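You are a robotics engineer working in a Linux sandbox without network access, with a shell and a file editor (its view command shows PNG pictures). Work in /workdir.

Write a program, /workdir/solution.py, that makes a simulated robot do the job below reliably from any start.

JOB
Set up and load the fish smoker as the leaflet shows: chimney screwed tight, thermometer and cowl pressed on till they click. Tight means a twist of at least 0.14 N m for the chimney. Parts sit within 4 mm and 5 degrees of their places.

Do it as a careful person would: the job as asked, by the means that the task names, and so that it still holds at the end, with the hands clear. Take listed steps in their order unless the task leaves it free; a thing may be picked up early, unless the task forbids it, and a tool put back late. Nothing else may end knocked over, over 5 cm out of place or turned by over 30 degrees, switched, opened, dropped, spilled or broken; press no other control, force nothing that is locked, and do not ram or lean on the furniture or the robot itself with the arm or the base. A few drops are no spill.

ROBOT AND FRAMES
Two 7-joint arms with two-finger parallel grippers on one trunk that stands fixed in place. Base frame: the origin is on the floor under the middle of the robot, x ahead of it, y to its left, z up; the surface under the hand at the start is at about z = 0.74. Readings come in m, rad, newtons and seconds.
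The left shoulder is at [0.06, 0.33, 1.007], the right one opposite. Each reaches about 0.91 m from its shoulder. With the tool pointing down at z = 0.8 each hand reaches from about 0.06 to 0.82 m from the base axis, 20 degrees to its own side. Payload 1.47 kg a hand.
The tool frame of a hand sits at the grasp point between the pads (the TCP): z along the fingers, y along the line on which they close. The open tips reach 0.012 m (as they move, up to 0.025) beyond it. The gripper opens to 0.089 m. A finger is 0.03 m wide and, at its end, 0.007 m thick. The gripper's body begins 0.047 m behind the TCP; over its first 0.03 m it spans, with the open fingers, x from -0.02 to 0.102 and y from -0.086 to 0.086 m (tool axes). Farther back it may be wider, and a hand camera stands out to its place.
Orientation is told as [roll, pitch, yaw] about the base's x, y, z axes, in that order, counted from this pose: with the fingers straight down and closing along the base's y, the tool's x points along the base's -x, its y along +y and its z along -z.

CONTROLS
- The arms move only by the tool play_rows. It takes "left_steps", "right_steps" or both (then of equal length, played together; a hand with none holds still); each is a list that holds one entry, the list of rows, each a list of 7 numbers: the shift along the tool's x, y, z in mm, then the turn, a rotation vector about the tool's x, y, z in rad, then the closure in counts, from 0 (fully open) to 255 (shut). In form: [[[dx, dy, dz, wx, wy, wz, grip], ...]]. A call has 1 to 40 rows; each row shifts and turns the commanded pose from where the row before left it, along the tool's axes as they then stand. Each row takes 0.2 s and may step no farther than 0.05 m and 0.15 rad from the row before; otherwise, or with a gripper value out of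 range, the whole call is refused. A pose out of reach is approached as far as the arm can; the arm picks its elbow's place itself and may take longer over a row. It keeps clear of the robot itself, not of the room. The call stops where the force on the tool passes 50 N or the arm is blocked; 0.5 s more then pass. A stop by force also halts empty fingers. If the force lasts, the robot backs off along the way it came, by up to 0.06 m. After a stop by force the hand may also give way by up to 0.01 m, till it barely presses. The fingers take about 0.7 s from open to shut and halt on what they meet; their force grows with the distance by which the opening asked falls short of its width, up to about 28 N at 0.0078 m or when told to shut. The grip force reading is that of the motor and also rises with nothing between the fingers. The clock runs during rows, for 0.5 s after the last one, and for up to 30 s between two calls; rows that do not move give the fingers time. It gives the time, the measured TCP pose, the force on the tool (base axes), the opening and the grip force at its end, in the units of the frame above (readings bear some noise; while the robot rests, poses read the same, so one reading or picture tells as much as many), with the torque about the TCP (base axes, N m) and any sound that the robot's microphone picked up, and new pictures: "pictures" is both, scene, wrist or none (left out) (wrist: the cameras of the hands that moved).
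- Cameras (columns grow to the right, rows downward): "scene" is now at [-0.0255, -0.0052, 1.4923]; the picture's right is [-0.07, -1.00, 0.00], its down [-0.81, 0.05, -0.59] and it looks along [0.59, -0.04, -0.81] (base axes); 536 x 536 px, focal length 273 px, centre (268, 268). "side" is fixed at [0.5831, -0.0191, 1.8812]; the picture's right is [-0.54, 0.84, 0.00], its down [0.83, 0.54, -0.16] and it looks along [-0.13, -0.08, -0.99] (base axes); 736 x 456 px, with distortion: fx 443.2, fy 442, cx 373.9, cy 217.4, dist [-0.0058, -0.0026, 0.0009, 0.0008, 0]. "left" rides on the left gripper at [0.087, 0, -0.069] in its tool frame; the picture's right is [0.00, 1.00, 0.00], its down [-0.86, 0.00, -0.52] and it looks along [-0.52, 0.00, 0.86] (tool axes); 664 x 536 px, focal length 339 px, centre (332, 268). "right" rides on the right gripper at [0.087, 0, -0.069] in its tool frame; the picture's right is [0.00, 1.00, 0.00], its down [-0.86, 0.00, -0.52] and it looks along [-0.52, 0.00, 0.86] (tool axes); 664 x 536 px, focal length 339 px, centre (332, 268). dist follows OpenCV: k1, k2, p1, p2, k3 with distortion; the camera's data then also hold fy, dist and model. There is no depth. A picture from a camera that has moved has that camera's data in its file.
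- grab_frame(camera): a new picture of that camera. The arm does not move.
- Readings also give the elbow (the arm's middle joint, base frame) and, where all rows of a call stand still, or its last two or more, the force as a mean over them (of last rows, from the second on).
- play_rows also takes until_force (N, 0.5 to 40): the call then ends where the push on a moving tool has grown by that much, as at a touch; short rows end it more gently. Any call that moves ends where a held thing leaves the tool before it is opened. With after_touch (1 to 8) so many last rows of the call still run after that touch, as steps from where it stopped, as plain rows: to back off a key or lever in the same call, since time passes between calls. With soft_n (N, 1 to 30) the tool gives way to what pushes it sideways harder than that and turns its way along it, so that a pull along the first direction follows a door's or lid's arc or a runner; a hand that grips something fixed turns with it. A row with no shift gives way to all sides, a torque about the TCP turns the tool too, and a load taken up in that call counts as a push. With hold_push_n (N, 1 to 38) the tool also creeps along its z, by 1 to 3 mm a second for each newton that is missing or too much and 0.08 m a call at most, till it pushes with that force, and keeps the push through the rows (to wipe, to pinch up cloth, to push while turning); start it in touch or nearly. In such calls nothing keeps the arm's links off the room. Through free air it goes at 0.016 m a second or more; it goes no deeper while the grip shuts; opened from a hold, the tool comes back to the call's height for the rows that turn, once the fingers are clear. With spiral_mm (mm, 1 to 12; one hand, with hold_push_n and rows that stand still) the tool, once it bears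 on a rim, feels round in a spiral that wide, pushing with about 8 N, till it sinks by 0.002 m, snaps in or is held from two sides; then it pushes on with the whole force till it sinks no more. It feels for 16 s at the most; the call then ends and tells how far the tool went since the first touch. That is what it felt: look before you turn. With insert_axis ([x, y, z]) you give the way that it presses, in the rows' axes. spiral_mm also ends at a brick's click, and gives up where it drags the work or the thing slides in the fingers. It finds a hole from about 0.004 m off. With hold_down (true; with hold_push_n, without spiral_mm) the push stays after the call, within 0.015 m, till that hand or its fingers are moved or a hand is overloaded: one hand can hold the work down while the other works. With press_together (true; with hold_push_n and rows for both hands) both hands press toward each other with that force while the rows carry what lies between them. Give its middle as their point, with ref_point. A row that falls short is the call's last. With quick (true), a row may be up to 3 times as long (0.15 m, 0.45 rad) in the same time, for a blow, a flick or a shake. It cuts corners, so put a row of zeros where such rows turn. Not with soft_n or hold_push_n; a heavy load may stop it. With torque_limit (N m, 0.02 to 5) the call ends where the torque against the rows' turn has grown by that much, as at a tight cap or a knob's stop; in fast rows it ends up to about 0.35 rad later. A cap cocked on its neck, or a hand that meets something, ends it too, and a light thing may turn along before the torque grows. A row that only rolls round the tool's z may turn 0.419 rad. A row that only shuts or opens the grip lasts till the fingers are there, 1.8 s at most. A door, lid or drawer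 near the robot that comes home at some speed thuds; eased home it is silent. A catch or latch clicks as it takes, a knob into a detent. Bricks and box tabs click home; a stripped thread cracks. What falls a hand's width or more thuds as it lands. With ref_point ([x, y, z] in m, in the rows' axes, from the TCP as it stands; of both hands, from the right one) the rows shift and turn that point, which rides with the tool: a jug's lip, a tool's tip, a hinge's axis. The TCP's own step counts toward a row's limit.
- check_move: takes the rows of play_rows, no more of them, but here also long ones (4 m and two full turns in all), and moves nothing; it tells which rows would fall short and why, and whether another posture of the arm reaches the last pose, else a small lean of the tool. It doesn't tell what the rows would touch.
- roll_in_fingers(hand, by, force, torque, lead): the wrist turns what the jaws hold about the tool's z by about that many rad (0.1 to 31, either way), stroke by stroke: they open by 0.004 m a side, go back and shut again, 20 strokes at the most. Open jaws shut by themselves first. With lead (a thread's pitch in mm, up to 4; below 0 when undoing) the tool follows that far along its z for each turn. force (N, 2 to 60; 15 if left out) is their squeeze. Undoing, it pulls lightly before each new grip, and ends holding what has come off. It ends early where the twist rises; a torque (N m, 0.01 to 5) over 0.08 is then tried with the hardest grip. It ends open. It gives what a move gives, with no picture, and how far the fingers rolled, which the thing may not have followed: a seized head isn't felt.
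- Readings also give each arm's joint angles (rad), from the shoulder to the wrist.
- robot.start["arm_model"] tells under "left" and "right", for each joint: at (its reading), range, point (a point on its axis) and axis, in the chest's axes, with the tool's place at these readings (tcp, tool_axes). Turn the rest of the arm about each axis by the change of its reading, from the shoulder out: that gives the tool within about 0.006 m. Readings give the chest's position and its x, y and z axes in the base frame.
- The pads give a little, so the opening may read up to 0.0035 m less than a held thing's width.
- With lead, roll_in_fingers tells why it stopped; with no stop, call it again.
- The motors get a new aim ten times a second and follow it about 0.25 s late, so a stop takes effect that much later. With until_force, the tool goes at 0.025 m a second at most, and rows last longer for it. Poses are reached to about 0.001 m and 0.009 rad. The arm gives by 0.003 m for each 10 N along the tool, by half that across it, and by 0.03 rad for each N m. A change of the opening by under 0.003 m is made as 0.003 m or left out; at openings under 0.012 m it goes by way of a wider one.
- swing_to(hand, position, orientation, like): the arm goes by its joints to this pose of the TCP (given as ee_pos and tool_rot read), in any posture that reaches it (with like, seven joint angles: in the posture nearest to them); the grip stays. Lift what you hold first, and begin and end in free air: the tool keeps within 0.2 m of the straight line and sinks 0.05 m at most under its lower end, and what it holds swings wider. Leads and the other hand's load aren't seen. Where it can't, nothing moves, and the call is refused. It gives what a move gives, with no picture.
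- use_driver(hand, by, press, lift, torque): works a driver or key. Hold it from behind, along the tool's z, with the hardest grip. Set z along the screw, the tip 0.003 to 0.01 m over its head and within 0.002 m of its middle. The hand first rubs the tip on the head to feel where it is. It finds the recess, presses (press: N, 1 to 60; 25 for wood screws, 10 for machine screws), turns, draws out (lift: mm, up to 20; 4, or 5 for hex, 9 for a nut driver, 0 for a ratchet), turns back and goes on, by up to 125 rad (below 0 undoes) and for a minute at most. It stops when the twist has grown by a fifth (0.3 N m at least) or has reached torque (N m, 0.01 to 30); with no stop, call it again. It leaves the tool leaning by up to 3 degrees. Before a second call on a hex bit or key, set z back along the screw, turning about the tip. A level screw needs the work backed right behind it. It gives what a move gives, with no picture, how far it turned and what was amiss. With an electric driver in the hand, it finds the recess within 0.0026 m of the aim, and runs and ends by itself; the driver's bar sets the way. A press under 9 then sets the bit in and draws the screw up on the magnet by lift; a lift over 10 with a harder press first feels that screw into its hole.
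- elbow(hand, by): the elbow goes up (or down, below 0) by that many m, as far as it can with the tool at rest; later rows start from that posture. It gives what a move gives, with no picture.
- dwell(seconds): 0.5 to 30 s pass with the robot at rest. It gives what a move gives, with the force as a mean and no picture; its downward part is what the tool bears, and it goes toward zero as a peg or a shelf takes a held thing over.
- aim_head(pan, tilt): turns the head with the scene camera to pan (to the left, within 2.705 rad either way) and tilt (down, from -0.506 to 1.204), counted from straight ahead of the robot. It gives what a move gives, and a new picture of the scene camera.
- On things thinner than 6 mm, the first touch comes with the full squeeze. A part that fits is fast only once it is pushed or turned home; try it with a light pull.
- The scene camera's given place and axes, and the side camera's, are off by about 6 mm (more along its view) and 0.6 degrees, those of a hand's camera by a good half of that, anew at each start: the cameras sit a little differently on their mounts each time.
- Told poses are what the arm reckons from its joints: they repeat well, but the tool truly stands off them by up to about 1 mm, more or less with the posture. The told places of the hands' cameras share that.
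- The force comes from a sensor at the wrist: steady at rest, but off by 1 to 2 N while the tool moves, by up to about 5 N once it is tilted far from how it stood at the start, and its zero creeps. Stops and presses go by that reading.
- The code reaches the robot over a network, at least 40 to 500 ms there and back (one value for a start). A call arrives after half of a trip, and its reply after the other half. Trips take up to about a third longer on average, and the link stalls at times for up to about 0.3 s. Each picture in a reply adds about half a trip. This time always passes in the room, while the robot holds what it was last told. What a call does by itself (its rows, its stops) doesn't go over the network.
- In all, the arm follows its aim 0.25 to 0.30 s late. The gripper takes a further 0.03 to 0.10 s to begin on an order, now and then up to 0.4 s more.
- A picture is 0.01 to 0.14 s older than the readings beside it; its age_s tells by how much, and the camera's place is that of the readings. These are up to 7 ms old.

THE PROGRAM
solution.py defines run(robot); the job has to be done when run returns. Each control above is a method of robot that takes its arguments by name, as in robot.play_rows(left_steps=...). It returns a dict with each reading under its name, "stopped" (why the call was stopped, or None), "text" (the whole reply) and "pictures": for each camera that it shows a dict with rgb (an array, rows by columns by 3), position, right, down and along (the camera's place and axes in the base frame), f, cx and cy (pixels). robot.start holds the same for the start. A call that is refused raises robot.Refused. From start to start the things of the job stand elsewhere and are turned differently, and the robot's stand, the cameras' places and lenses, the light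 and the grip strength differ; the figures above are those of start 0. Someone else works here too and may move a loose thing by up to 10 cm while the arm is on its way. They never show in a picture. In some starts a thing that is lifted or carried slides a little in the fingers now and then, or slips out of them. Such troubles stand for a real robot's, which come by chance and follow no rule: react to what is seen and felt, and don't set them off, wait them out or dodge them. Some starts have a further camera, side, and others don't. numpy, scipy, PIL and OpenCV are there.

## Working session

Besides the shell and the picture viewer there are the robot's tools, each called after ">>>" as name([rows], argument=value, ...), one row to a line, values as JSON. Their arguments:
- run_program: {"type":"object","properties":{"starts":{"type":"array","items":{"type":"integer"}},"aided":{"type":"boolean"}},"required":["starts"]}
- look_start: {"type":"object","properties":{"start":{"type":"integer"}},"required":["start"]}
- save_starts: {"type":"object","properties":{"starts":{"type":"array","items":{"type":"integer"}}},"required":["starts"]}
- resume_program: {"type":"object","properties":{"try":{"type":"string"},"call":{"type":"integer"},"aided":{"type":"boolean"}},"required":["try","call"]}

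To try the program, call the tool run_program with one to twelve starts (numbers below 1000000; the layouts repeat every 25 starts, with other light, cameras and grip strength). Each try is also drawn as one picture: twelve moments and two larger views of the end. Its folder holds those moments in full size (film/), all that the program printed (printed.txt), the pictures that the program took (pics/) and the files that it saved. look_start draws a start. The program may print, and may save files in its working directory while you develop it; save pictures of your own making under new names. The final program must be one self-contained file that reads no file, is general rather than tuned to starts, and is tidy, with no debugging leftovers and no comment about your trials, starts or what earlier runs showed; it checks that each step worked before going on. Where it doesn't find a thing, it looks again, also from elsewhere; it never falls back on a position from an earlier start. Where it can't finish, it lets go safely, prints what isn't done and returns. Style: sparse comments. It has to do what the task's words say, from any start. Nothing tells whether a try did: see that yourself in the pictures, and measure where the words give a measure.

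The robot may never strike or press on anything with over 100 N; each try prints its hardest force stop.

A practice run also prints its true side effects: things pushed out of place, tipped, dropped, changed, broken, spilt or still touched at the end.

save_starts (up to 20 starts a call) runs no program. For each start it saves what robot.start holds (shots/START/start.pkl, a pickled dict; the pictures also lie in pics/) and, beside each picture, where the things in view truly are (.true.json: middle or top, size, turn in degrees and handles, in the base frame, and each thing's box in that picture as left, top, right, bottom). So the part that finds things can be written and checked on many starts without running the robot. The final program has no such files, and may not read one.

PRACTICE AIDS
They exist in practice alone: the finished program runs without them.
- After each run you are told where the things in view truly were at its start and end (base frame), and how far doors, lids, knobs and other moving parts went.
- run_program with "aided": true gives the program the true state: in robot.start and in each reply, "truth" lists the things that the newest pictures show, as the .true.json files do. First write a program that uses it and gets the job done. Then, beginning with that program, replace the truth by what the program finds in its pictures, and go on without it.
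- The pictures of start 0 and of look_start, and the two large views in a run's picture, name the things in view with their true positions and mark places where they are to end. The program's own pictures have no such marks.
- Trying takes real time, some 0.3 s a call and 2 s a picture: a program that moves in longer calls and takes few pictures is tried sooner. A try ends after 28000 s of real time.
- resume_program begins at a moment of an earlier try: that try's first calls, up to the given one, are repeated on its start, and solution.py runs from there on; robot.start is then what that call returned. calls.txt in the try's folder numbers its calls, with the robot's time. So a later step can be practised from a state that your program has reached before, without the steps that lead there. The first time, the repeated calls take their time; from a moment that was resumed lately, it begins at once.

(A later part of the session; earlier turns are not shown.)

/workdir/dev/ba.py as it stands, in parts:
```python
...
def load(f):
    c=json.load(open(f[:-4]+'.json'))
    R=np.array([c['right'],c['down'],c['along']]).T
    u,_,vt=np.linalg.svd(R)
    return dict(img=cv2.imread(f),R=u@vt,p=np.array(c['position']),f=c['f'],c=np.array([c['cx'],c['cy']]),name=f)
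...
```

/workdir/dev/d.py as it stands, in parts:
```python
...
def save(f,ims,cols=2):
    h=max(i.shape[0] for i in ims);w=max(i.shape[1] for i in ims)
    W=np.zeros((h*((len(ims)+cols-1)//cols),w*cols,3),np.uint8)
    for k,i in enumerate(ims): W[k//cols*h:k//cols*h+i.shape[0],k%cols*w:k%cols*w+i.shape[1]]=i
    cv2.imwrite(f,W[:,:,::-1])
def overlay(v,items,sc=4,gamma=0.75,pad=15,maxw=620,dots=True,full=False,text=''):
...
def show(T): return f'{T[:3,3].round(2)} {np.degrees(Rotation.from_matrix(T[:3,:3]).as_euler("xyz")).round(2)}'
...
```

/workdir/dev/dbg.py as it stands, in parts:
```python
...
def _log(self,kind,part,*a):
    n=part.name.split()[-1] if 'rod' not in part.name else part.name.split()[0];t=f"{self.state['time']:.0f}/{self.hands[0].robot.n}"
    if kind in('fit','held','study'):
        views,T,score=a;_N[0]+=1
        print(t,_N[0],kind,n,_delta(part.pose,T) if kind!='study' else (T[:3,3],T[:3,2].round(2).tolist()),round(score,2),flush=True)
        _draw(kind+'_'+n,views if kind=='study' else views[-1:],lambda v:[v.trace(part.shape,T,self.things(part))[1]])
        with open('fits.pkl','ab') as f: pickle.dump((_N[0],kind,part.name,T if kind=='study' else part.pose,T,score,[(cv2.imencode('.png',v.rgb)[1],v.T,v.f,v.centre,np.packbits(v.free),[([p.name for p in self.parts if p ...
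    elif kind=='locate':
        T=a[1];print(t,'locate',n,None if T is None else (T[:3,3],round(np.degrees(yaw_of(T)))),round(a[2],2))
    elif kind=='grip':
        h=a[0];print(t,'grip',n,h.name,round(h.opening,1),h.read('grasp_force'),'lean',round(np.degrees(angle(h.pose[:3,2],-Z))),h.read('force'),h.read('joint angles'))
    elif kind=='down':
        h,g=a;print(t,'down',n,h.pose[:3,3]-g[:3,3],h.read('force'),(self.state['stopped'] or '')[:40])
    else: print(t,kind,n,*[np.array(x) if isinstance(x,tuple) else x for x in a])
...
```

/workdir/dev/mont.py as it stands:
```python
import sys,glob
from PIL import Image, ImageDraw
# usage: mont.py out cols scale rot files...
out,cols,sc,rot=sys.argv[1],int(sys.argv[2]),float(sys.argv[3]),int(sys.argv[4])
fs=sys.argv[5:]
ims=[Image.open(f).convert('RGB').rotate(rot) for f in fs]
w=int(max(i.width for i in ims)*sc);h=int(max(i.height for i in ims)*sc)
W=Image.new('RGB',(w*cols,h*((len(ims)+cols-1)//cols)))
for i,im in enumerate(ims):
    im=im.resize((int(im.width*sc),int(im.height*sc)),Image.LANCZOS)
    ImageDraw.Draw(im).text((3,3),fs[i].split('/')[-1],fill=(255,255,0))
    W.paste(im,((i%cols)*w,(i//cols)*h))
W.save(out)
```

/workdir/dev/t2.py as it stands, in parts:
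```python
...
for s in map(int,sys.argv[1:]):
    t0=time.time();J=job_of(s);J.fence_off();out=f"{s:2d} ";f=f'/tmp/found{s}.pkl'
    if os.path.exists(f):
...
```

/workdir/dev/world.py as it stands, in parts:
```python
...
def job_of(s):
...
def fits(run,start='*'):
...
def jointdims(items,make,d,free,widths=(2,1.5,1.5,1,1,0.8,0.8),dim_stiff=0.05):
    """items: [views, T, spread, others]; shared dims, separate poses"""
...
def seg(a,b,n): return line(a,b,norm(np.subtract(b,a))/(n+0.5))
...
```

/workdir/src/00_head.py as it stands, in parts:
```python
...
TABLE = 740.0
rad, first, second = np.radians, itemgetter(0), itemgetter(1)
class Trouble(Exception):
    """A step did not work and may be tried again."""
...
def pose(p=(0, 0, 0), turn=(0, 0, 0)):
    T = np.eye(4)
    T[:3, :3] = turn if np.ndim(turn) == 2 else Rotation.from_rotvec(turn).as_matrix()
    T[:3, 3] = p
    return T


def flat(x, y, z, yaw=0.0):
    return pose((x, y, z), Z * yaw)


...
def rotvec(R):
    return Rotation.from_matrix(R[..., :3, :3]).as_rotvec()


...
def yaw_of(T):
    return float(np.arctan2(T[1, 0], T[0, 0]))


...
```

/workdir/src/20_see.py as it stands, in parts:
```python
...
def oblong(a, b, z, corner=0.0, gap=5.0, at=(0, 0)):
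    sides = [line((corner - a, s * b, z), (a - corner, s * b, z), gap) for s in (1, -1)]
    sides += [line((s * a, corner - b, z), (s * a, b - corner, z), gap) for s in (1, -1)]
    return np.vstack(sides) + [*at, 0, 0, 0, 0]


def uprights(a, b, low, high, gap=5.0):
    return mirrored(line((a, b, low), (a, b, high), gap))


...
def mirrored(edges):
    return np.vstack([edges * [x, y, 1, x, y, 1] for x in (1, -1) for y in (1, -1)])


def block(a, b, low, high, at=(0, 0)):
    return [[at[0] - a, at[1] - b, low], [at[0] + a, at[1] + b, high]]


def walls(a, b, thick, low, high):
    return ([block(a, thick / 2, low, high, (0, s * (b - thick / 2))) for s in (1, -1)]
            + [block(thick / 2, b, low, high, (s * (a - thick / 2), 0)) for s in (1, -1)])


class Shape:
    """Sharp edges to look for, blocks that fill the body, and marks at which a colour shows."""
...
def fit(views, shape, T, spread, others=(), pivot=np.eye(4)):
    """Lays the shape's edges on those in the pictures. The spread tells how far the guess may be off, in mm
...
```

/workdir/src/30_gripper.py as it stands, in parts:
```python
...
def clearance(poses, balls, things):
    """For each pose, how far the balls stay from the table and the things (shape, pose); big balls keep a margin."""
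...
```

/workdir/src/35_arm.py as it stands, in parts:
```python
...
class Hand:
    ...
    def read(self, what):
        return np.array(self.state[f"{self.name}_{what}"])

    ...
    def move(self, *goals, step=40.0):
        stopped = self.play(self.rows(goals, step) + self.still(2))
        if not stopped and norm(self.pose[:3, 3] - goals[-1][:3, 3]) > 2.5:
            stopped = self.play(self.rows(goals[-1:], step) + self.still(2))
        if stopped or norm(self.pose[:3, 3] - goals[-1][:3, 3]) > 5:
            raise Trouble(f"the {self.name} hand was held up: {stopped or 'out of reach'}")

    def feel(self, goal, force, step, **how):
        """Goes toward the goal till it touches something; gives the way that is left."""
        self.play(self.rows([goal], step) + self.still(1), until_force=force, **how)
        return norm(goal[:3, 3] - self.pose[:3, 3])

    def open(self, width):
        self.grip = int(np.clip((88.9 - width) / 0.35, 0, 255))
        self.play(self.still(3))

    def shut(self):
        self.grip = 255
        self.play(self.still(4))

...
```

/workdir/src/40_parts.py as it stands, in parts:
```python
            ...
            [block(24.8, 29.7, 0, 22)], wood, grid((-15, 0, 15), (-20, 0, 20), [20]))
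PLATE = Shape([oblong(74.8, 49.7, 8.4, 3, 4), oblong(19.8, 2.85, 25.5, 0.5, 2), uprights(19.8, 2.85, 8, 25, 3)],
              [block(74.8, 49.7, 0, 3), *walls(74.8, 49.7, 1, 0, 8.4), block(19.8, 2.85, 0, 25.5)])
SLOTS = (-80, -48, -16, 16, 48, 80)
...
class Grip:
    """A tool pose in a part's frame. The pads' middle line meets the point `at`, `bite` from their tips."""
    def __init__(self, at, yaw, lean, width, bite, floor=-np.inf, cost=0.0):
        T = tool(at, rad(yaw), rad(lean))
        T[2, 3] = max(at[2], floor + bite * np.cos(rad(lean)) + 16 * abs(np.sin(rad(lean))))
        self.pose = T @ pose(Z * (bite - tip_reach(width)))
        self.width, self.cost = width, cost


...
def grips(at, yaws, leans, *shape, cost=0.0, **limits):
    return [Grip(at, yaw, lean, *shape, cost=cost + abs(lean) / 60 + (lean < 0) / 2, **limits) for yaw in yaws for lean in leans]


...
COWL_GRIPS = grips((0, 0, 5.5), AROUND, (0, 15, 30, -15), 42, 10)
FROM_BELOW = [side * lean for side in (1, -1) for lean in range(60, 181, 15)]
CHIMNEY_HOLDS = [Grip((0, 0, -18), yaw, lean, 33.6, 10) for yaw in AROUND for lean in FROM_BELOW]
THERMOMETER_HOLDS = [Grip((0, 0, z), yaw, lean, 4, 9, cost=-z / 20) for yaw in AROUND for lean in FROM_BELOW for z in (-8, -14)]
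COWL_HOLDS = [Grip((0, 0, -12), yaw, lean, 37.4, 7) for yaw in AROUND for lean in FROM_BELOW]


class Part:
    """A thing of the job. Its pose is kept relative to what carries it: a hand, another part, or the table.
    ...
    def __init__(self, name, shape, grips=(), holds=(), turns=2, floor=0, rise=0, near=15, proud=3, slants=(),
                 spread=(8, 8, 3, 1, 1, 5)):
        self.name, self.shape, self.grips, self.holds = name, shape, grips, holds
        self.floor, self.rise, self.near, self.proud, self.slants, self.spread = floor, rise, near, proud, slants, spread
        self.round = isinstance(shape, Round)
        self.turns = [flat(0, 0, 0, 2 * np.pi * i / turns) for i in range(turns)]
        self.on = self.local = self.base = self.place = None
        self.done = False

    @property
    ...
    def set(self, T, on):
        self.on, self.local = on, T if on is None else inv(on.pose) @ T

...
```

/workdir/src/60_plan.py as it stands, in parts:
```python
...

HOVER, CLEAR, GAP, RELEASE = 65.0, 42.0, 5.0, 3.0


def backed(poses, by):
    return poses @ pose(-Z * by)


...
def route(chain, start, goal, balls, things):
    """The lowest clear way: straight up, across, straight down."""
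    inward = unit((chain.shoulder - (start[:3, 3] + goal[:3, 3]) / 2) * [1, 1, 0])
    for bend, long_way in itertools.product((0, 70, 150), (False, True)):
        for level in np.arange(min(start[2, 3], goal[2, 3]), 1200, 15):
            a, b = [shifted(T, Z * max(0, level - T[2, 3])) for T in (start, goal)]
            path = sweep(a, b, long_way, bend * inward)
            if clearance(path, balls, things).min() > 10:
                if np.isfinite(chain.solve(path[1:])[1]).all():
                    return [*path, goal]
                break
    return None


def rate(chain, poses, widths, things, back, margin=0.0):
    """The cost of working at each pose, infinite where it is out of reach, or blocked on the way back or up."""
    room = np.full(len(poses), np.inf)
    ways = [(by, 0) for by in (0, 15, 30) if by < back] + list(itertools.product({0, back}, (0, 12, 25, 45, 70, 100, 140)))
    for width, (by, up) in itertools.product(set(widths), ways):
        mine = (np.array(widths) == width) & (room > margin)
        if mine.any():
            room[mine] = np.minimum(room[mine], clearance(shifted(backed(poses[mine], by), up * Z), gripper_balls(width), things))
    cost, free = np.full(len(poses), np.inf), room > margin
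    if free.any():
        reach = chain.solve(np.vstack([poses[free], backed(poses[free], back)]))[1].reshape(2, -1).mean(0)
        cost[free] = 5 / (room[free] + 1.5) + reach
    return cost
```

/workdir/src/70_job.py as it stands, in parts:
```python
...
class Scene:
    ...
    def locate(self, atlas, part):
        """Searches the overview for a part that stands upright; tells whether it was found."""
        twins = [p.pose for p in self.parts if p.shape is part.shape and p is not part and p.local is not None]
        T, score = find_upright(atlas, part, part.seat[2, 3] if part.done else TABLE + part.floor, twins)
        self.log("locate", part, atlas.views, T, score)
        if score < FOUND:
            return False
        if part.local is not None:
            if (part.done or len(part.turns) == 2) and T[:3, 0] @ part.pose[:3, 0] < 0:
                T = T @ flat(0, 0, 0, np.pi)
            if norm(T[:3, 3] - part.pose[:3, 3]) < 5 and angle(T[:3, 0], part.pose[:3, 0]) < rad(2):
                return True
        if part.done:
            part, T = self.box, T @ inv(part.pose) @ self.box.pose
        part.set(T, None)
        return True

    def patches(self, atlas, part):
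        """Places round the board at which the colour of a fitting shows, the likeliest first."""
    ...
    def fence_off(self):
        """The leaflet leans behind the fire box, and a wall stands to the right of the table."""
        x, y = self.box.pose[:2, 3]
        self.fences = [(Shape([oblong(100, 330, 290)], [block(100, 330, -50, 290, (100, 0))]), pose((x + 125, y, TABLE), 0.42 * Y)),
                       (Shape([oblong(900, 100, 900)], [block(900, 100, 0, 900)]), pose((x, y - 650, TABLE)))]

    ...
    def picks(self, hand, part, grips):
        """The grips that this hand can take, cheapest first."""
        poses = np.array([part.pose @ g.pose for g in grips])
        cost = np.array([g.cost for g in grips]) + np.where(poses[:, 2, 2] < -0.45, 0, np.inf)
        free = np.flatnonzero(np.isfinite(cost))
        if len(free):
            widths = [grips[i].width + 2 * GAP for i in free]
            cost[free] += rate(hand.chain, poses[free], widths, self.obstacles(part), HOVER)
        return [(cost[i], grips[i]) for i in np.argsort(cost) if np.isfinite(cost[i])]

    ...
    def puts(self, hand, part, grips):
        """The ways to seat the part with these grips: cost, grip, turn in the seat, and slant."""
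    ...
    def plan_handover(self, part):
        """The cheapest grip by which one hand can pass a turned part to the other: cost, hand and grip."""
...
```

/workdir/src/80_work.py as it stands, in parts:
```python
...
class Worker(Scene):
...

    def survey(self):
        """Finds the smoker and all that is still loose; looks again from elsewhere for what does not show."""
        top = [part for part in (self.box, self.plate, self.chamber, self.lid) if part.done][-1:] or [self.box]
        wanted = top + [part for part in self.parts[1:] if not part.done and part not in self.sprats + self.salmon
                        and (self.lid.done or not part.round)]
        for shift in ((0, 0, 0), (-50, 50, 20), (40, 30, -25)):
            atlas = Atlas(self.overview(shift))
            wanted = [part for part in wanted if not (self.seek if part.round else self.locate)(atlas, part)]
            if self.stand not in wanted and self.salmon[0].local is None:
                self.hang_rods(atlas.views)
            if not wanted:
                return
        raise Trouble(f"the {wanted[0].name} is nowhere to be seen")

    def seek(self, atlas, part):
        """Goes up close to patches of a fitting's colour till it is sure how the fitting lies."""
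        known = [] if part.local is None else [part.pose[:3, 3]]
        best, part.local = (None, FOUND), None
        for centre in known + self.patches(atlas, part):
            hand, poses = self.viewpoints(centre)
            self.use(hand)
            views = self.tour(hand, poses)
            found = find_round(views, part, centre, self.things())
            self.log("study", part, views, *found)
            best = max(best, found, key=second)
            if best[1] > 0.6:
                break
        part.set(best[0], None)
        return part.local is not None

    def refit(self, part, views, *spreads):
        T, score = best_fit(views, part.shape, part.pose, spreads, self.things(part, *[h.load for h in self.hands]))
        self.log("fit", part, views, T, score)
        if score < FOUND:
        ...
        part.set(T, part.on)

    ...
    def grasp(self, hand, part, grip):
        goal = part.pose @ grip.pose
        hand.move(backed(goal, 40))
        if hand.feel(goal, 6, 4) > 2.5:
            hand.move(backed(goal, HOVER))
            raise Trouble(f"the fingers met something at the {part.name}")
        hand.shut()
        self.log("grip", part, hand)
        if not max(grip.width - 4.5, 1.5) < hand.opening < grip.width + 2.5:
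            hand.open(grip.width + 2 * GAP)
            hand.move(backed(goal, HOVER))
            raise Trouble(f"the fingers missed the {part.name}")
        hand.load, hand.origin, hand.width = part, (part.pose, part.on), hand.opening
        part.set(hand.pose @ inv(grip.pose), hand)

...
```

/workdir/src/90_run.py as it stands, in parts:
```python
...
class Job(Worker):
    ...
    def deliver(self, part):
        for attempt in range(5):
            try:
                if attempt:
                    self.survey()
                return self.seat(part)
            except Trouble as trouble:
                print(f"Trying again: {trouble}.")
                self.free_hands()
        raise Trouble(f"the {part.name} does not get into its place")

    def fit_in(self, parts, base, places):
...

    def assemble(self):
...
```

View /tmp/m.png

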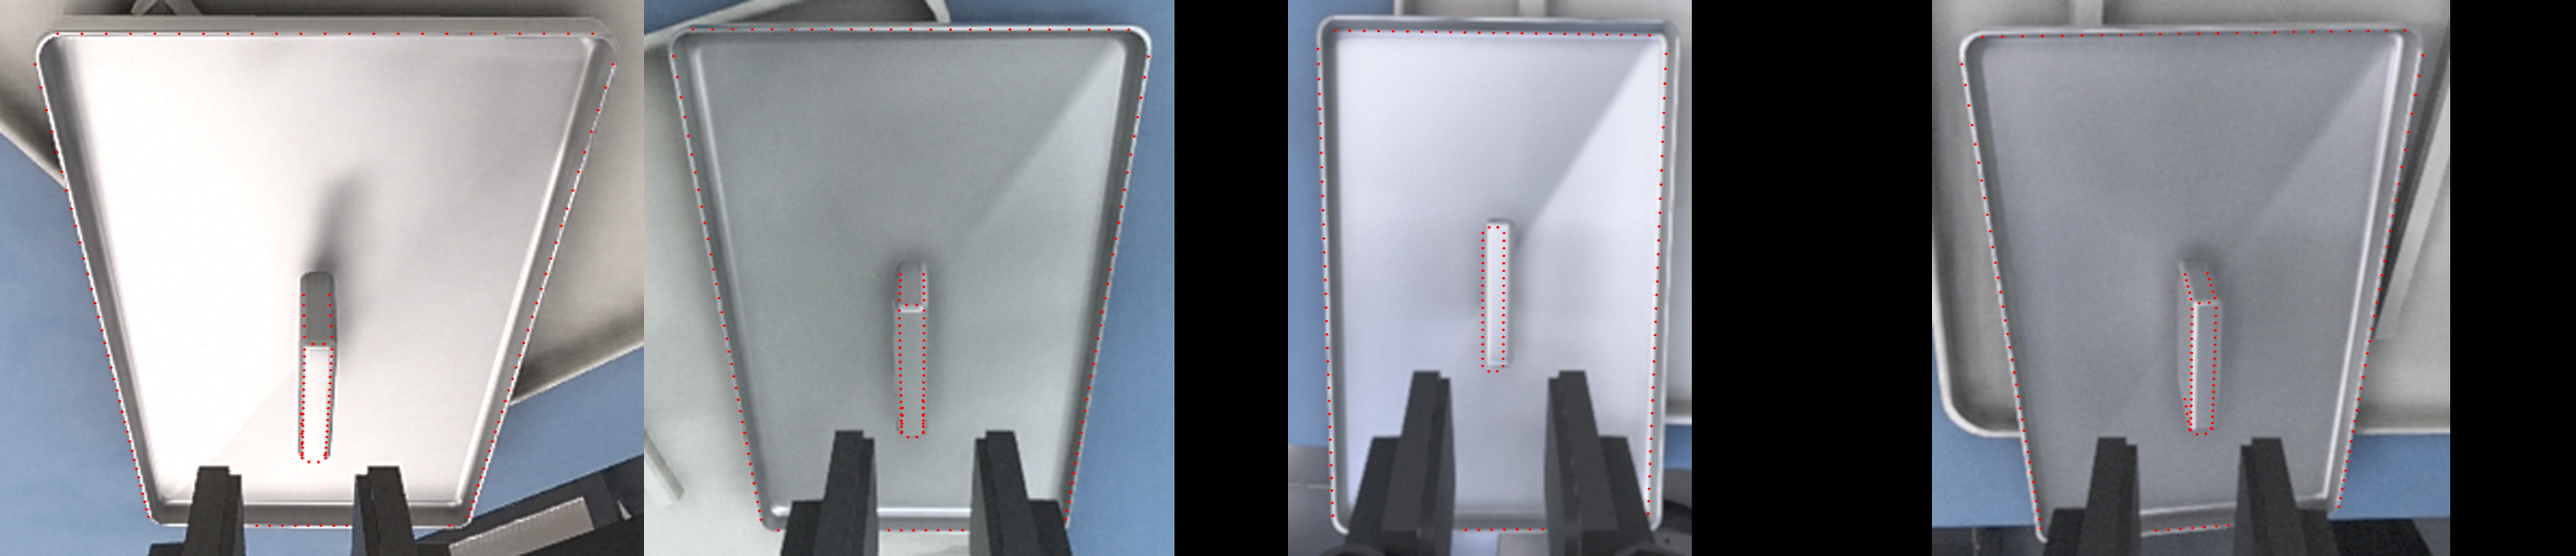

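```bash
cd /workdir/dev && cat > a2.py <<'E'
from world import *
def make(a,b,h,a2,b2,z2,fa,fb,fh):
    return Shape([np.vstack([seg((-70,s*b,h),(70,s*b,h),35) for s in(1,-1)]+[seg((s*a,-45,h),(s*a,45,h),22) for s in(1,-1)]),
      np.vstack([seg((-66,s*b2,z2),(66,s*b2,z2),25) for s in(1,-1)]+[seg((s*a2,-42,z2),(s*a2,42,z2),16) for s in(1,-1)]),
      np.vstack([seg((-19,s*fb,fh),(19,s*fb,fh),19) for s in(1,-1)]+[seg((s*fa,-2.3,fh),(s*fa,2.3,fh),2) for s in(1,-1)]),
      mirrored(seg((fa,fb,8),(fa,fb,25),5))],[block(a,b,0,z2-0.3),*walls(a,b,1,0,h),block(fa,fb,0,fh)])
items=[];tr={50:753,29:753,32:753,37:752}
for s in (50,29,32,37):
    F=fits(23,s)
    for n,f in F.items():
        if f['name']=='drip plate' and f['kind']=='fit' and n in(13,18):
            T=f['T'].copy()
            if s==32: T[:3,3]=(508,263,752.5)
            T,_=fit(f['views'],PLATE,T,(2,2,1,1,1,1),f['others'])
            items.append([f['views'],T,(3,3,3,2,2,2),f['others']])
d=dict(a=74.8,b=49.7,h=8.4,a2=71.5,b2=46.5,z2=3,fa=19.8,fb=2.85,fh=25.5)
d=jointdims(items,make,d,['a2','b2','z2'])
d=jointdims(items,make,d,['a','b','a2','b2','z2','fa','fb','fh'],widths=(1,1,0.8))
for i in items: print(show(i[1]))
save('/tmp/m.png',[overlay(i[0][-1],[(make(**d),i[1])],sc=3,maxw=600) for i in items[:6]],3)
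E
python a2.py; cd ..; awk '/^--- 33[0-4] /,/right_opening/' runs/023_start50/texts.txt | grep -E "^---|ee_pos|tool_rot|left_force|left_open|stopped" | cut -c1-200;  awk '/^--- 45[4-9] /,/right_opening/' runs/023_start50/texts.txt | grep -E "^---|ee_pos|tool_rot|_force|_open|stopped" | grep -v grasp| cut -c1-200
```

```text
score 0.601 med 0.37 {'a2': 72.2, 'b2': 47.35, 'z2': 2.82}
score 0.605 med 0.36 {'a': 74.68, 'b': 49.83, 'a2': 72.17, 'b2': 47.39, 'z2': 3.01, 'fa': 19.59, 'fb': 2.84, 'fh': 26.03}
[417.52 320.48 751.55] [  0.57  -0.1  -38.23]
[562.2  -92.22 778.37] [-0.09 -0.04 82.38]
[491.54 363.73 750.65] [ -1.17  -0.32 -13.42]
[611.67 -40.23 778.29] [  1.12  -0.01 -98.59]
[508.84 262.79 751.46] [   1.43   -0.24 -176.28]
[394.02 223.15 750.85] [-1.44  1.01  5.65]
[559.76 -87.86 778.65] [-0.76  0.41 -4.07]
--- 330 play_rows {'pictures': 'none'}
left_ee_pos: [0.318, -0.052, 0.8344]
left_tool_rot: [-0.159, 0.032, 1.213]
left_force: [0.1, 0.3, -0.1]
left_opening: 0.044
right_ee_pos: [0.2998, -0.44, 1.0801]
right_tool_rot: [0.0, 0.002, 3.142]
--- 331 play_rows {'pictures': 'none'}
left_ee_pos: [0.3193, -0.053, 0.8322]
left_tool_rot: [-0.168, 0.017, 1.222]
left_force: [0.0, 0.2, -0.2]
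left_opening: 0.044
right_ee_pos: [0.2998, -0.44, 1.0801]
right_tool_rot: [0.0, 0.002, 3.142]
--- 332 play_rows {'pictures': 'none'}
left_ee_pos: [0.3223, -0.055, 0.8082]
left_tool_rot: [-0.166, 0.009, 1.213]
left_force: [-0.1, 0.1, -0.1]
left_opening: 0.044
right_ee_pos: [0.2998, -0.44, 1.0801]
right_tool_rot: [0.0, 0.002, 3.142]
--- 333 play_rows {'pictures': 'none', 'until_force': 6}
left_ee_pos: [0.3285, -0.0589, 0.7713]
left_tool_rot: [-0.171, 0.016, 1.222]
left_force: [-0.9, 0.6, 3.8]
left_opening: 0.0444
right_ee_pos: [0.2998, -0.4401, 1.0801]
right_tool_rot: [0.0, 0.002, 3.142]
--- 334 play_rows {'pictures': 'none'}
left_ee_pos: [0.3187, -0.0524, 0.8307]
left_tool_rot: [-0.155, 0.012, 1.215]
left_force: [-0.4, 0.2, -0.3]
left_opening: 0.044
right_ee_pos: [0.2998, -0.44, 1.0801]
right_tool_rot: [0.0, 0.002, 3.142]
--- 455 play_rows {'pictures': 'none'}
left_ee_pos: [0.3001, 0.4402, 1.0803]
left_tool_rot: [-0.004, -0.003, 3.142]
left_force: [-0.3, 0.0, -0.1]
left_opening: 0.0414
right_ee_pos: [0.44, 0.0814, 0.8368]
right_tool_rot: [0.143, -0.699, -1.414]
right_force: [1.3, -0.3, -1.0]
right_opening: 0.0141
--- 456 play_rows {'pictures': 'none'}
left_ee_pos: [0.3002, 0.4401, 1.0802]
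left_tool_rot: [-0.004, -0.003, 3.142]
left_force: [-0.3, -0.1, 0.1]
left_opening: 0.0414
right_ee_pos: [0.4436, 0.063, 0.8467]
right_tool_rot: [0.124, -0.442, -1.382]
right_force: [0.7, 0.0, -0.8]
right_opening: 0.0141
--- 457 play_rows {'pictures': 'none'}
left_ee_pos: [0.3001, 0.4403, 1.0802]
left_tool_rot: [-0.004, -0.003, 3.142]
left_force: [-0.4, -0.1, 0.1]
left_opening: 0.0414
right_ee_pos: [0.4484, 0.0529, 0.8244]
right_tool_rot: [0.124, -0.442, -1.372]
right_force: [0.7, -0.1, -0.5]
right_opening: 0.0141
--- 458 play_rows {'pictures': 'none', 'until_force': 6}
left_ee_pos: [0.3001, 0.4402, 1.0802]
left_tool_rot: [-0.004, -0.003, 3.142]
left_force: [-0.4, 0.0, 0.1]
left_opening: 0.0414
right_ee_pos: [0.4559, 0.0395, 0.7907]
right_tool_rot: [0.122, -0.443, -1.38]
right_force: [0.9, -0.8, 0.0]
right_opening: 0.0141
--- 459 play_rows {'pictures': 'none'}
left_ee_pos: [0.3, 0.4403, 1.0802]
left_tool_rot: [-0.004, -0.003, 3.142]
left_force: [-0.4, -0.1, 0.0]
left_opening: 0.0414
right_ee_pos: [0.4432, 0.0637, 0.846]
right_tool_rot: [0.126, -0.438, -1.379]
right_force: [0.5, -0.3, -0.5]
right_opening: 0.0141
```

View /tmp/m.png

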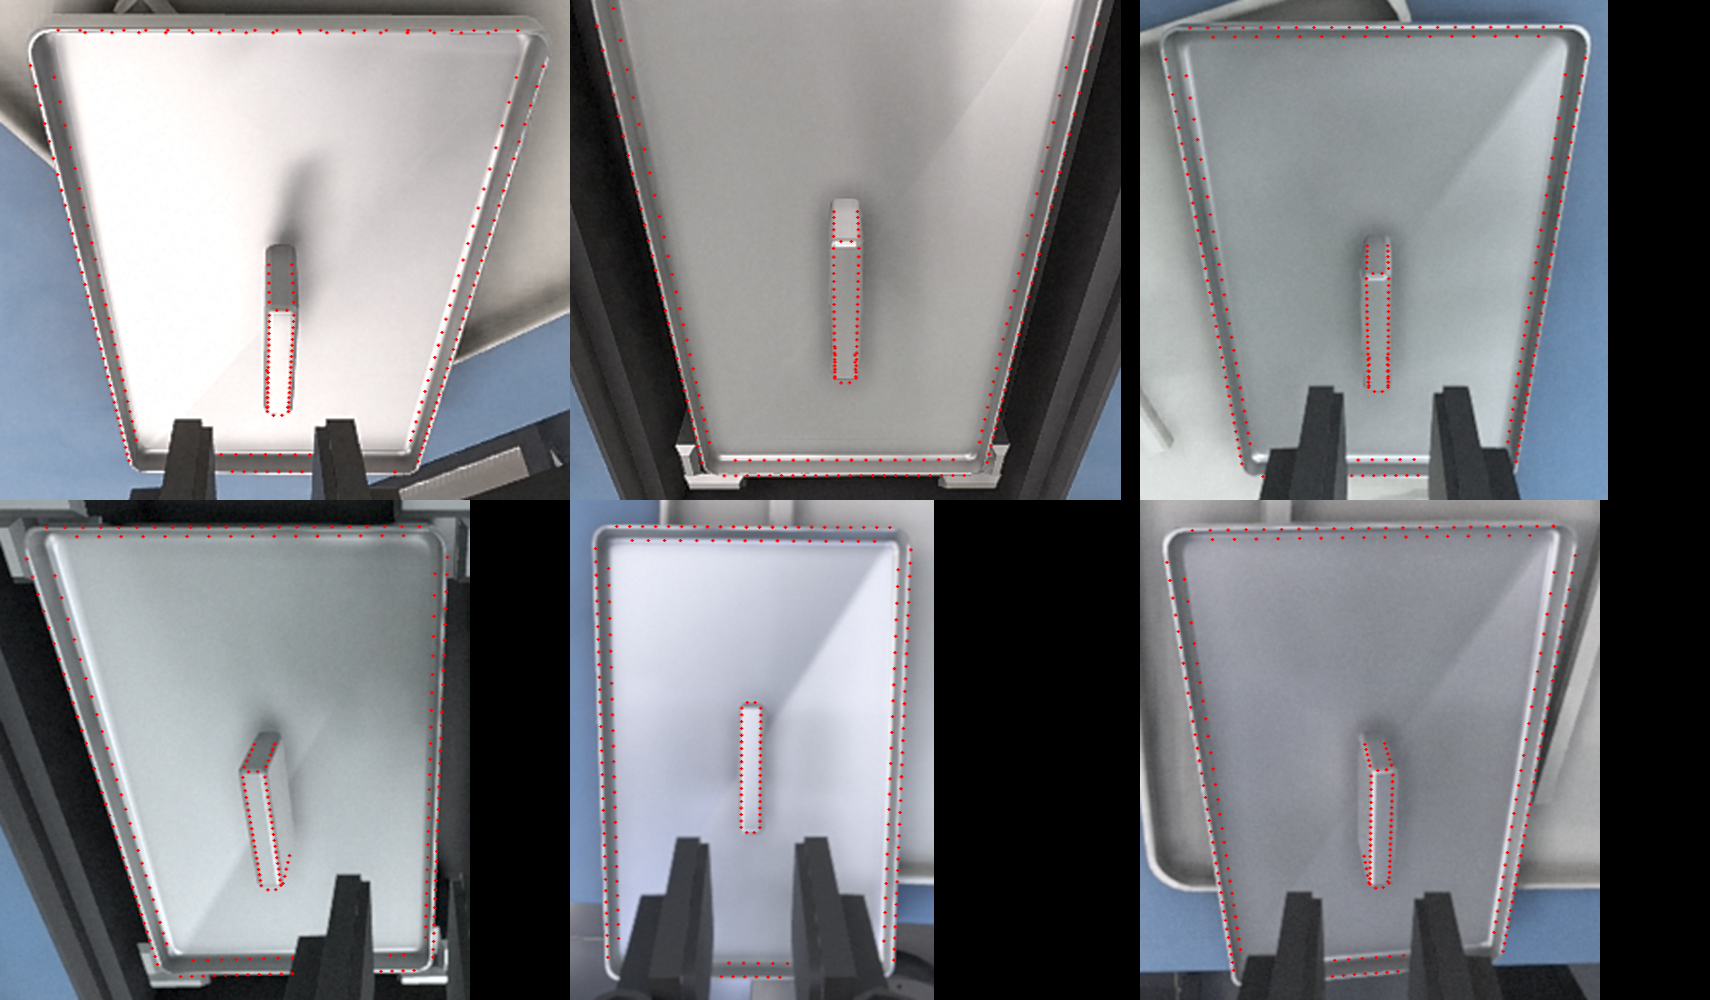

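```bash
cd /workdir/dev && cat > a3.py <<'E'
from world import *
F=fits(23,50);ims=[]
for n in (69,92,95,96):
    f=F[n];print(n,show(f['T']),f['T'][:3,2],f['score'])
    for v in f['views'][:3]: ims.append(overlay(v,[(f['shape'],f['T'])],sc=6,maxw=400,pad=40,text=str(n)))
save('/tmp/m.png',ims,4)
E
python a3.py; grep -h -A3 "^--- 458" ../runs/023_start50/texts.txt >/dev/null; awk '/^--- 458 /,/^--- 459/' ../runs/023_start50/texts.txt | tail -12
```

```text
69 [459.57  35.16 766.46] [ 158.09    1.29 -177.25] [ 0.    0.37 -0.93] 0.5893752859477219
92 [459.8   34.3  766.47] [159.53   1.13 179.99] [ 0.02  0.35 -0.94] 0.3960070891288712
95 [460.48  35.06 767.15] [ 159.23    1.87 -176.73] [ 0.01  0.36 -0.93] 0.4348143562529316
96 [402.87 -87.36 900.17] [29.94 29.86 71.16] [0.61 0.25 0.75] 0.4649037228510157
right_force: [0.9, -0.8, 0.0]
right_wrist_torque: [-0.03, 0.14, -0.05]
right_opening: 0.0141
right_grasp_force: 0.0
right_joint angles: [0.602, 0.646, 0.365, 1.712, -0.696, 1.152, -0.466]
right_elbow: [0.2269, -0.1921, 1.2108]
right joints allow a turn about the tool's z of: [4.538, -2.793]
chest position: [0.0002, -0.0002, 1.0072]
chest axes: [[1.0, 0.0, 0.0], [0.0, 1.0, 0.0], [0.0, 0.0, 1.0]]
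head pan, tilt: [-0.087, 0.859]
stopped in row 12 (right hand): the force on the tool changed by as much as was asked; the commanded pose now lies on the row's line, as far along as the tool got
--- 459 play_rows {'pictures': 'none'}
```

View /tmp/m.png

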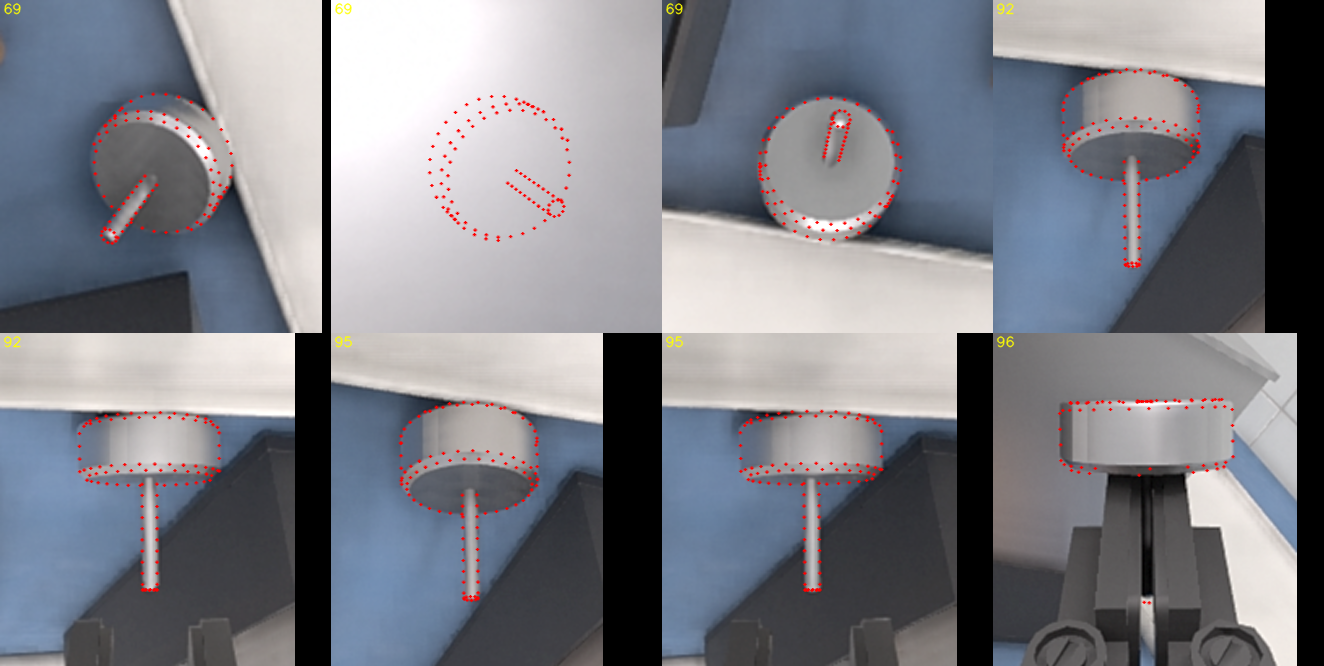

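```bash
cd /workdir/dev && cat > a4.py <<'E'
from world import *
Scene.log=lambda *a:None
s=int(sys.argv[1]);J=job_of(s);J.fence_off();f=f'/tmp/found{s}.pkl'
for p,T in zip(J.parts,pickle.load(open(f,'rb'))):
    if p is J.board: p.set(T,None)
    if p.round and T is not None: print(p.name,T[:3,3],T[:3,2],p.pose[:3,3],p.pose[:3,2]);p.set(pose(p.pose[:3,3],T[:3,:3]),None)
def go(P,b,pl):
    for p,q in zip(P,pl):
        p.base,p.place=b,q
        if p is J.chimney:
            print(show(J.box.pose),show(J.board.pose))
            for h in J.hands:
                print(h.name,'direct',len(J.picks(h,p,p.grips)),'holds',[(round(c,1)) for c,g in J.picks(h,p,p.holds)[:8]],'puts',[round(c[0],1) for c in J.puts(h,p,p.grips[:1])[:3]])
            print(J.plan_handover(p));sys.exit()
        p.set(p.seat,b);p.done=True
J.survey=lambda:None;J.fit_in=go;Job.assemble(J)
E
python a4.py 16; python mont.py /tmp/m.png 2 1.2 0 ../shots/16/pics/000_left.png ../shots/16/pics/000_right.png
```

```text
chimney [ 498.79 -143.76  775.89] [0.23 0.97 0.05] [ 501. -146.  769.] [-0.97  0.26  0.02]
thermometer [ 441.32 -105.28  772.57] [-0.39  0.18  0.9 ] [ 433. -102.  762.] [0. 0. 1.]
chimney cowl [ 510.07 -294.76  760.95] [ 0.3  -0.33  0.9 ] [ 509. -297.  761.] [0.05 0.39 0.92]
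[ 637. -193.  740.] [  0.   0. -89.] [ 478.79 -189.04  742.67] [  1.19  -0.88 -90.26]
left direct 0 holds [] puts []
right direct 0 holds [] puts [np.float64(0.1), np.float64(0.1), np.float64(0.1)]
(inf, None, None)
```

View /tmp/m.png

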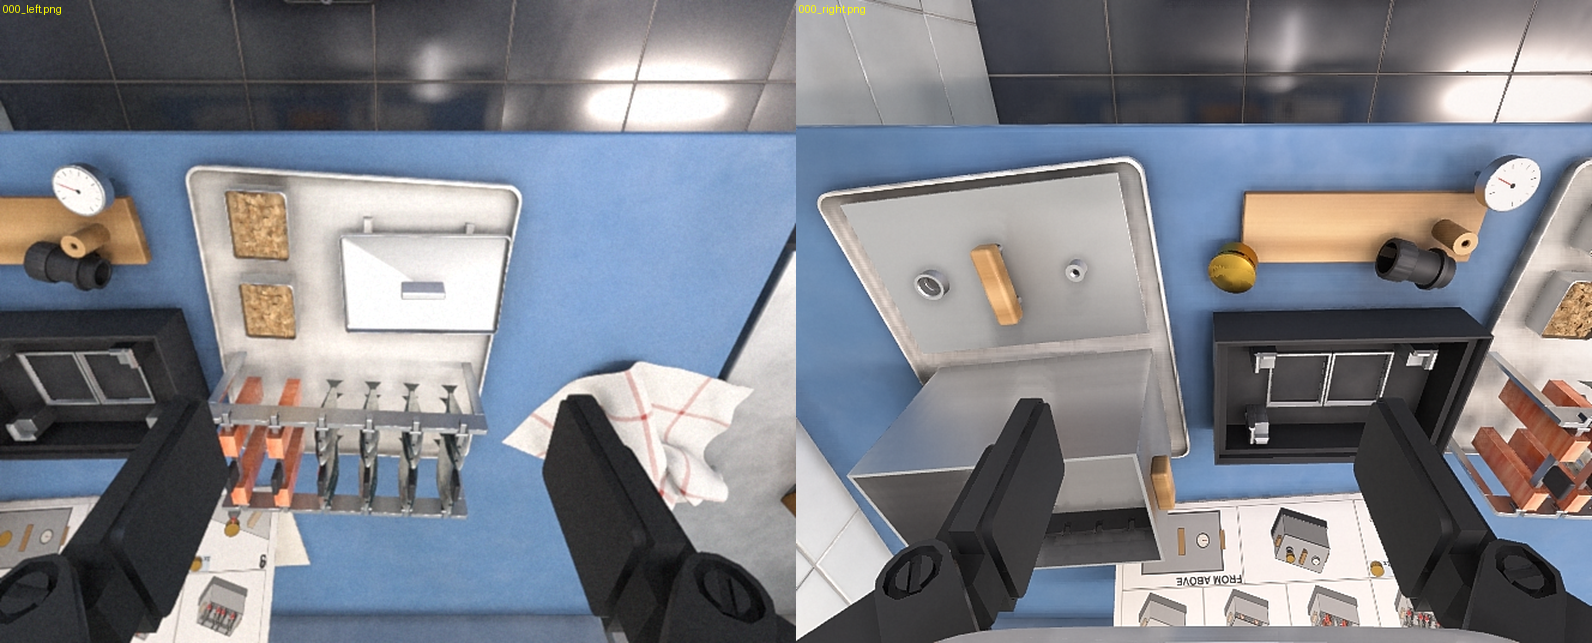

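```bash
cd /workdir && python - <<'E'
import re
def sub(f,a,b,n=1):
    s=open(f).read();assert s.count(a)>=1,(f,a);open(f,'w').write(s.replace(a,b) if n==0 else s.replace(a,b,n))
P='src/40_parts.py'
sub(P,'''PLATE = Shape([oblong(74.8, 49.7, 8.4, 3, 4), oblong(19.8, 2.85, 25.5, 0.5, 2), uprights(19.8, 2.85, 8, 25, 3)],
              [block(74.8, 49.7, 0, 3), *walls(74.8, 49.7, 1, 0, 8.4), block(19.8, 2.85, 0, 25.5)])''',
'''PLATE = Shape([oblong(74.8, 49.8, 8.2, 3, 4), oblong(72.2, 47.4, 2.9, 5), oblong(19.7, 2.85, 25.8, 0.5, 2),
               uprights(19.7, 2.85, 8, 25, 3)],
              [block(74.8, 49.8, 0, 2.7), *walls(74.8, 49.8, 1, 0, 8.2), block(19.7, 2.85, 0, 25.8)])''')
sub(P,"self.width, self.cost = width, cost\n","self.width, self.bite, self.cost = width, bite, cost\n")
sub(P,'''FROM_BELOW = [side * lean for side in (1, -1) for lean in range(60, 181, 15)]
CHIMNEY_HOLDS = [Grip((0, 0, -18), yaw, lean, 33.6, 10) for yaw in AROUND for lean in FROM_BELOW]
THERMOMETER_HOLDS = [Grip((0, 0, z), yaw, lean, 4, 9, cost=-z / 20) for yaw in AROUND for lean in FROM_BELOW for z in (-8, -14)]
COWL_HOLDS = [Grip((0, 0, -12), yaw, lean, 37.4, 7) for yaw in AROUND for lean in FROM_BELOW]
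''','''FROM_BELOW = [side * lean for side in (1, -1) for lean in range(60, 181, 15)]
CHIMNEY_HOLDS = [Grip((0, 0, -18), yaw, lean, 33.6, bite, cost=(10 - bite) / 8)
                 for yaw in AROUND for lean in FROM_BELOW for bite in (10, 5)]
THERMOMETER_HOLDS = [Grip((0, 0, z), yaw, lean, 4, 9, cost=-z / 20) for yaw in AROUND for lean in FROM_BELOW for z in (-8, -12, -16)
                     if abs(lean) >= 90 and z + 15.5 * abs(np.sin(rad(lean))) - 9 * np.cos(rad(lean)) < 4]
COWL_HOLDS = [Grip((0, 0, -12), yaw, lean, 37.4, 7) for yaw in AROUND for lean in FROM_BELOW]
''')
sub(P,"self.done = False\n","self.done, self.failed = False, []\n")
P='src/60_plan.py'
sub(P,'''HOVER, CLEAR, GAP, RELEASE = 65.0, 42.0, 5.0, 3.0
''','''HOVER, CLEAR, GAP, RELEASE = 65.0, 42.0, 5.0, 3.0
CLUTTER = Shape([oblong(1000, 1000, 55)], [block(1000, 1000, 0, 55)]), pose(TABLE * Z)
''')
sub(P,'''    """The lowest clear way: straight up, across, straight down."""''','''    """A low, clear way: straight up, across above any small thing that is not known, straight down."""''')
sub(P,"np.arange(min(start[2, 3], goal[2, 3]), 1200, 15)","np.arange(min(goal[2, 3], 950), 1200, 15)")
sub(P,"clearance(path, balls, things).min() > 10","clearance(path, balls, [*things, CLUTTER]).min() > 10")
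sub(P,"5 / (room[free] + 1.5)","5 / (room[free] + 0.5)")
P='src/70_job.py'
sub(P,'''        part.set(T, None)
        return True

    def patches''','''        part.set(T if part.grips else flat(*T[:2, 3], TABLE, yaw_of(T)), None)
        return True

    def patches''')
sub(P,'''        free = np.flatnonzero(np.isfinite(cost))
''','''        for name, T in part.failed:
            cost += 3 * (name == hand.name) * np.maximum(1 - norm(rotvec(inv(T) @ poses), axis=1) / 0.6, 0)
        free = np.flatnonzero(np.isfinite(cost))
''')
P='src/80_work.py'
sub(P,'''    def survey(self):
        """Finds the smoker and all that is still loose; looks again from elsewhere for what does not show."""
        top = [part for part in (self.box, self.plate, self.chamber, self.lid) if part.done][-1:] or [self.box]
        wanted = top + [part for part in self.parts[1:] if not part.done and part not in self.sprats + self.salmon
                        and (self.lid.done or not part.round)]
''','''    def survey(self, *fittings):
        """Finds the smoker, the parts that stand about and the fittings named; looks again for what does not show."""
        top = [part for part in (self.box, self.plate, self.chamber, self.lid) if part.done][-1:] or [self.box]
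        standing = [self.stand, self.board, *self.pans, self.plate, self.chamber, self.lid]
        wanted = top + [part for part in standing if not part.done] + list(fittings)
''')
sub(P,'''        for centre in known + self.patches(atlas, part):
''','''        for centre in known + [c for c in self.patches(atlas, part) if all(norm(c - k) > 25 for k in known)]:
''')
sub(P,'''            best = max(best, found, key=second)
            if best[1] > 0.6:
                break
''','''            best = max(best, found, key=second)
            if best[1] > 0.5:
                with contextlib.suppress(Trouble):
                    self.refit(self.board, views, (4, 4, 0.5, 0.2, 0.2, 1.5))
                break
''')
sub(P,'''        if hand.feel(goal, 6, 4) > 2.5:
            hand.move(backed(goal, HOVER))
            raise Trouble(f"the fingers met something at the {part.name}")
        hand.shut()
''','''        short = hand.feel(goal, 6, 4)
        if short > max(2.5, grip.bite - 4):
            part.failed.append((hand.name, goal))
            hand.move(backed(goal, HOVER))
            raise Trouble(f"the fingers met something at the {part.name}")
        if self.state["stopped"]:
            hand.move(backed(hand.pose, 1.5))
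        short = (inv(hand.pose) @ goal)[2, 3]
        hand.shut()
''')
sub(P,'''            hand.open(grip.width + 2 * GAP)
            hand.move(backed(goal, HOVER))
            raise Trouble(f"the fingers missed''','''            part.failed.append((hand.name, goal))
            hand.open(grip.width + 2 * GAP)
            hand.move(backed(goal, HOVER))
            raise Trouble(f"the fingers missed''')
sub(P,"part.set(hand.pose @ inv(grip.pose), hand)","part.set(hand.pose @ pose(short * Z) @ inv(grip.pose), hand)")
sub(P,'''self.log("grip", part, hand)''','''self.log("grip", part, hand, short)''')
P='src/90_run.py'
sub(P,'''                    self.survey()
                return self.seat''','''                    self.survey(*[part] * part.round)
                return self.seat''')
sub(P,'''        self.survey()
        self.fit_in([self.chimney]''','''        self.survey(self.chimney, self.thermometer, self.cowl)
        self.fit_in([self.chimney]''')
P='dev/dbg.py'
sub(P,"_N=[0]\n","_N=[0]\n_print=print\ndef print(*a,show=True,**k):\n    _print(*a,file=open('log.txt','a'))\n    if a and str(a[0]).startswith(('Trying','Giving','Not done','The smoker')): _print(*a)\n")
sub(P,"h.read('grasp_force'),'lean'","h.read('grasp_force'),'short',round(a[1],1),'lean'")
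sub('dev/t2.py',"J.survey=lambda:None","J.survey=lambda *a:None")
sub('dev/a4.py',"J.survey=lambda:None","J.survey=lambda *a:None")
sub('dev/t2.py',"if p is J.board: p.set(T,None)","if p is J.board: p.set(flat(*T[:2,3],740,yaw_of(T)),None)")
E
cd dev; (python t2.py 0 2 4 6 8 10 12 14 16 18 20 22 24 > /tmp/e.txt 2>&1 &) ; python t2.py 1 3 5 7 9 11 13 15 17 19 21 23 2>&1; sleep 25; cat /tmp/e.txt
```

```text
 1 |pa r1|pa r1|pl r1|ch r0|sp r5|sp l2|sp r1|sp r1|sa r3|sa r1|li r0|ch l4H v3|th r4 v3 pr15|co r1 v3 pr0 12
 3 |pa r1|pa r1|pl r1|ch r0|sp r2|sp l2|sp r2|sp r1|sa r1|sa r1|li r0|ch l4H v3|th r1 v3 pr0|co r1 v3 pr0 12
 5 |pa r1|pa r1|pl l1|ch r0|sp l2|sp l1|sp l1|sp l1|sa l1|sa l1|li r1|ch l4H v3|th r1 v3 pl0|co r2 v3 pr0 10
 7 |pa r1|pa r1|pl r1|ch r0|sp l3|sp r3|sp l2|sp l1|sa r2|sa r2|li r1|ch r1 v3|th l1 v3 pr15|co r1 v3 pr0 10
 9 |pa l1|pa r1|pl l1|ch r0|sp l2|sp l1|sp l1|sp l1|sa r2|sa l1|li r0|ch l5H v3|th l6H v3 pr0|co r1 v3 pr0 12
11 |pa r1|pa r1|pl r1|ch r0|sp r1|sp l1|sp l1|sp l1|sa r1|sa r1|li r1|ch r1 v3|th r1 v3 pr0|co l1 v3 pr0 11
13 |pa r1|pa r1|pl l1|ch r0|sp l2|sp l1|sp l1|sp l1|sa l1|sa l1|li r1|ch l4H v3|th l8 v3 pl0|co r1 v3 pr0 9
15 |pa l1|pa r1|pl l1|ch r0|sp r3|sp l2|sp l2|sp l1|sa l3|sa r1|li r0|ch r0 v3|th r1 v3 pr0|co r1 v3 pr0 11
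17 |pa r1|pa r1|pl r1|ch r0|sp r2|sp l2|sp r2|sp l1|sa r1|sa r1|li r0|ch r0 v3|th l6H v3 pr0|co r1 v3 pr0 11
19 |pa r1|pa r1|pl r1|ch r0|sp l4|sp r2|sp l1|sp r1|sa l2|sa r1|li r1|ch l4H v3|th r1 v3 pr15|co r1 v3 pr0 12
21 |pa l2|pa r1|pl l2|ch r0|sp r1|sp r1|sp r1|sp l1|sa r1|sa r1|li r1|ch l5H v3|th l4 v3 pr0|co l1 v3 pr0 12
23 |pa r1|pa r1|pl r1|ch r0|sp r1|sp l0|sp l1|sp l0|sa r1|sa l1|li r2|ch l7H v3|th l6H v3 pr0|co l1 v3 pr0 19
 0 |pa r1|pa r1|pl l2|ch r0|sp r1|sp l1|sp l1|sp l1|sa l1|sa r1|li r1|ch l6H v3|th l6H v3 pr0|co l1 v3 pr0 12
 2 |pa l1|pa r1|pl r1|ch r0|sp l2|sp r1|sp r1|sp r1|sa r1|sa r1|li r0|ch l5H v3|th l7H v3 pr0|co r2 v3 pr0 12
 4 |pa l2|pa r1|pl l1|ch r0|sp l1|sp l1|sp l1|sp l1|sa l1|sa l1|li r1|ch l4H v3|th l1 v3 pl0|co r1 v3 pr0 11
 6 |pa r1|pa r1|pl r1|ch r0|sp r1|sp r1|sp l1|sp l1|sa l1|sa r1|li r1|ch l5H v3|th l7H v3 pr0|co l1 v3 pr0 12
 8 |pa r1|pa r1|pl l1|ch r0|sp l3|sp l1|sp l1|sp l1|sa l2|sa l1|li r0|ch l4H v3|th r1 v3 pr0|co r1 v3 pr0 11
10 |pa r1|pa r1|pl r1|ch r0|sp l1|sp l1|sp l1|sp l0|sa l1|sa l1|li r1|ch r1 v3|th r1 v3 pr0|co l1 v3 pr0 10
12 |pa r1|pa r1|pl r1|ch r0|sp r1|sp l1|sp l1|sp l0|sa r1|sa l1|li r1|ch NONE v3|th r3 v3 pr0|co l1 v3 pr0 32
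14 |pa r1|pa r1|pl r1|ch r0|sp r2|sp l2|sp r2|sp l1|sa r2|sa r1|li r0|ch l4H v3|th l6H v3 pr0|co r1 v3 pr0 11
16 |pa r1|pa r1|pl r1|ch r0|sp r2|sp l2|sp r1|sp r1|sa r2|sa r1|li r0|ch l5H v3|th r1 v3 pr0|co r2 v3 pr0 12
18 |pa r1|pa r1|pl r1|ch r0|sp l3|sp l2|sp r2|sp r2|sa r1|sa r1|li r1|ch l5H v3|th l8H v3 pr0|co r1 v3 pr0 12
20 |pa r1|pa r1|pl l1|ch r0|sp l2|sp l1|sp l1|sp l1|sa r2|sa l1|li r0|ch l4H v3|th r1 v3 pr0|co l2 v3 pr0 11
22 |pa r1|pa r1|pl l3|ch r0|sp l2|sp l1|sp l1|sp l1|sa r2|sa l1|li r0|ch l5H v3|th r6H v3 pl0|co r1 v3 pr0 12
```

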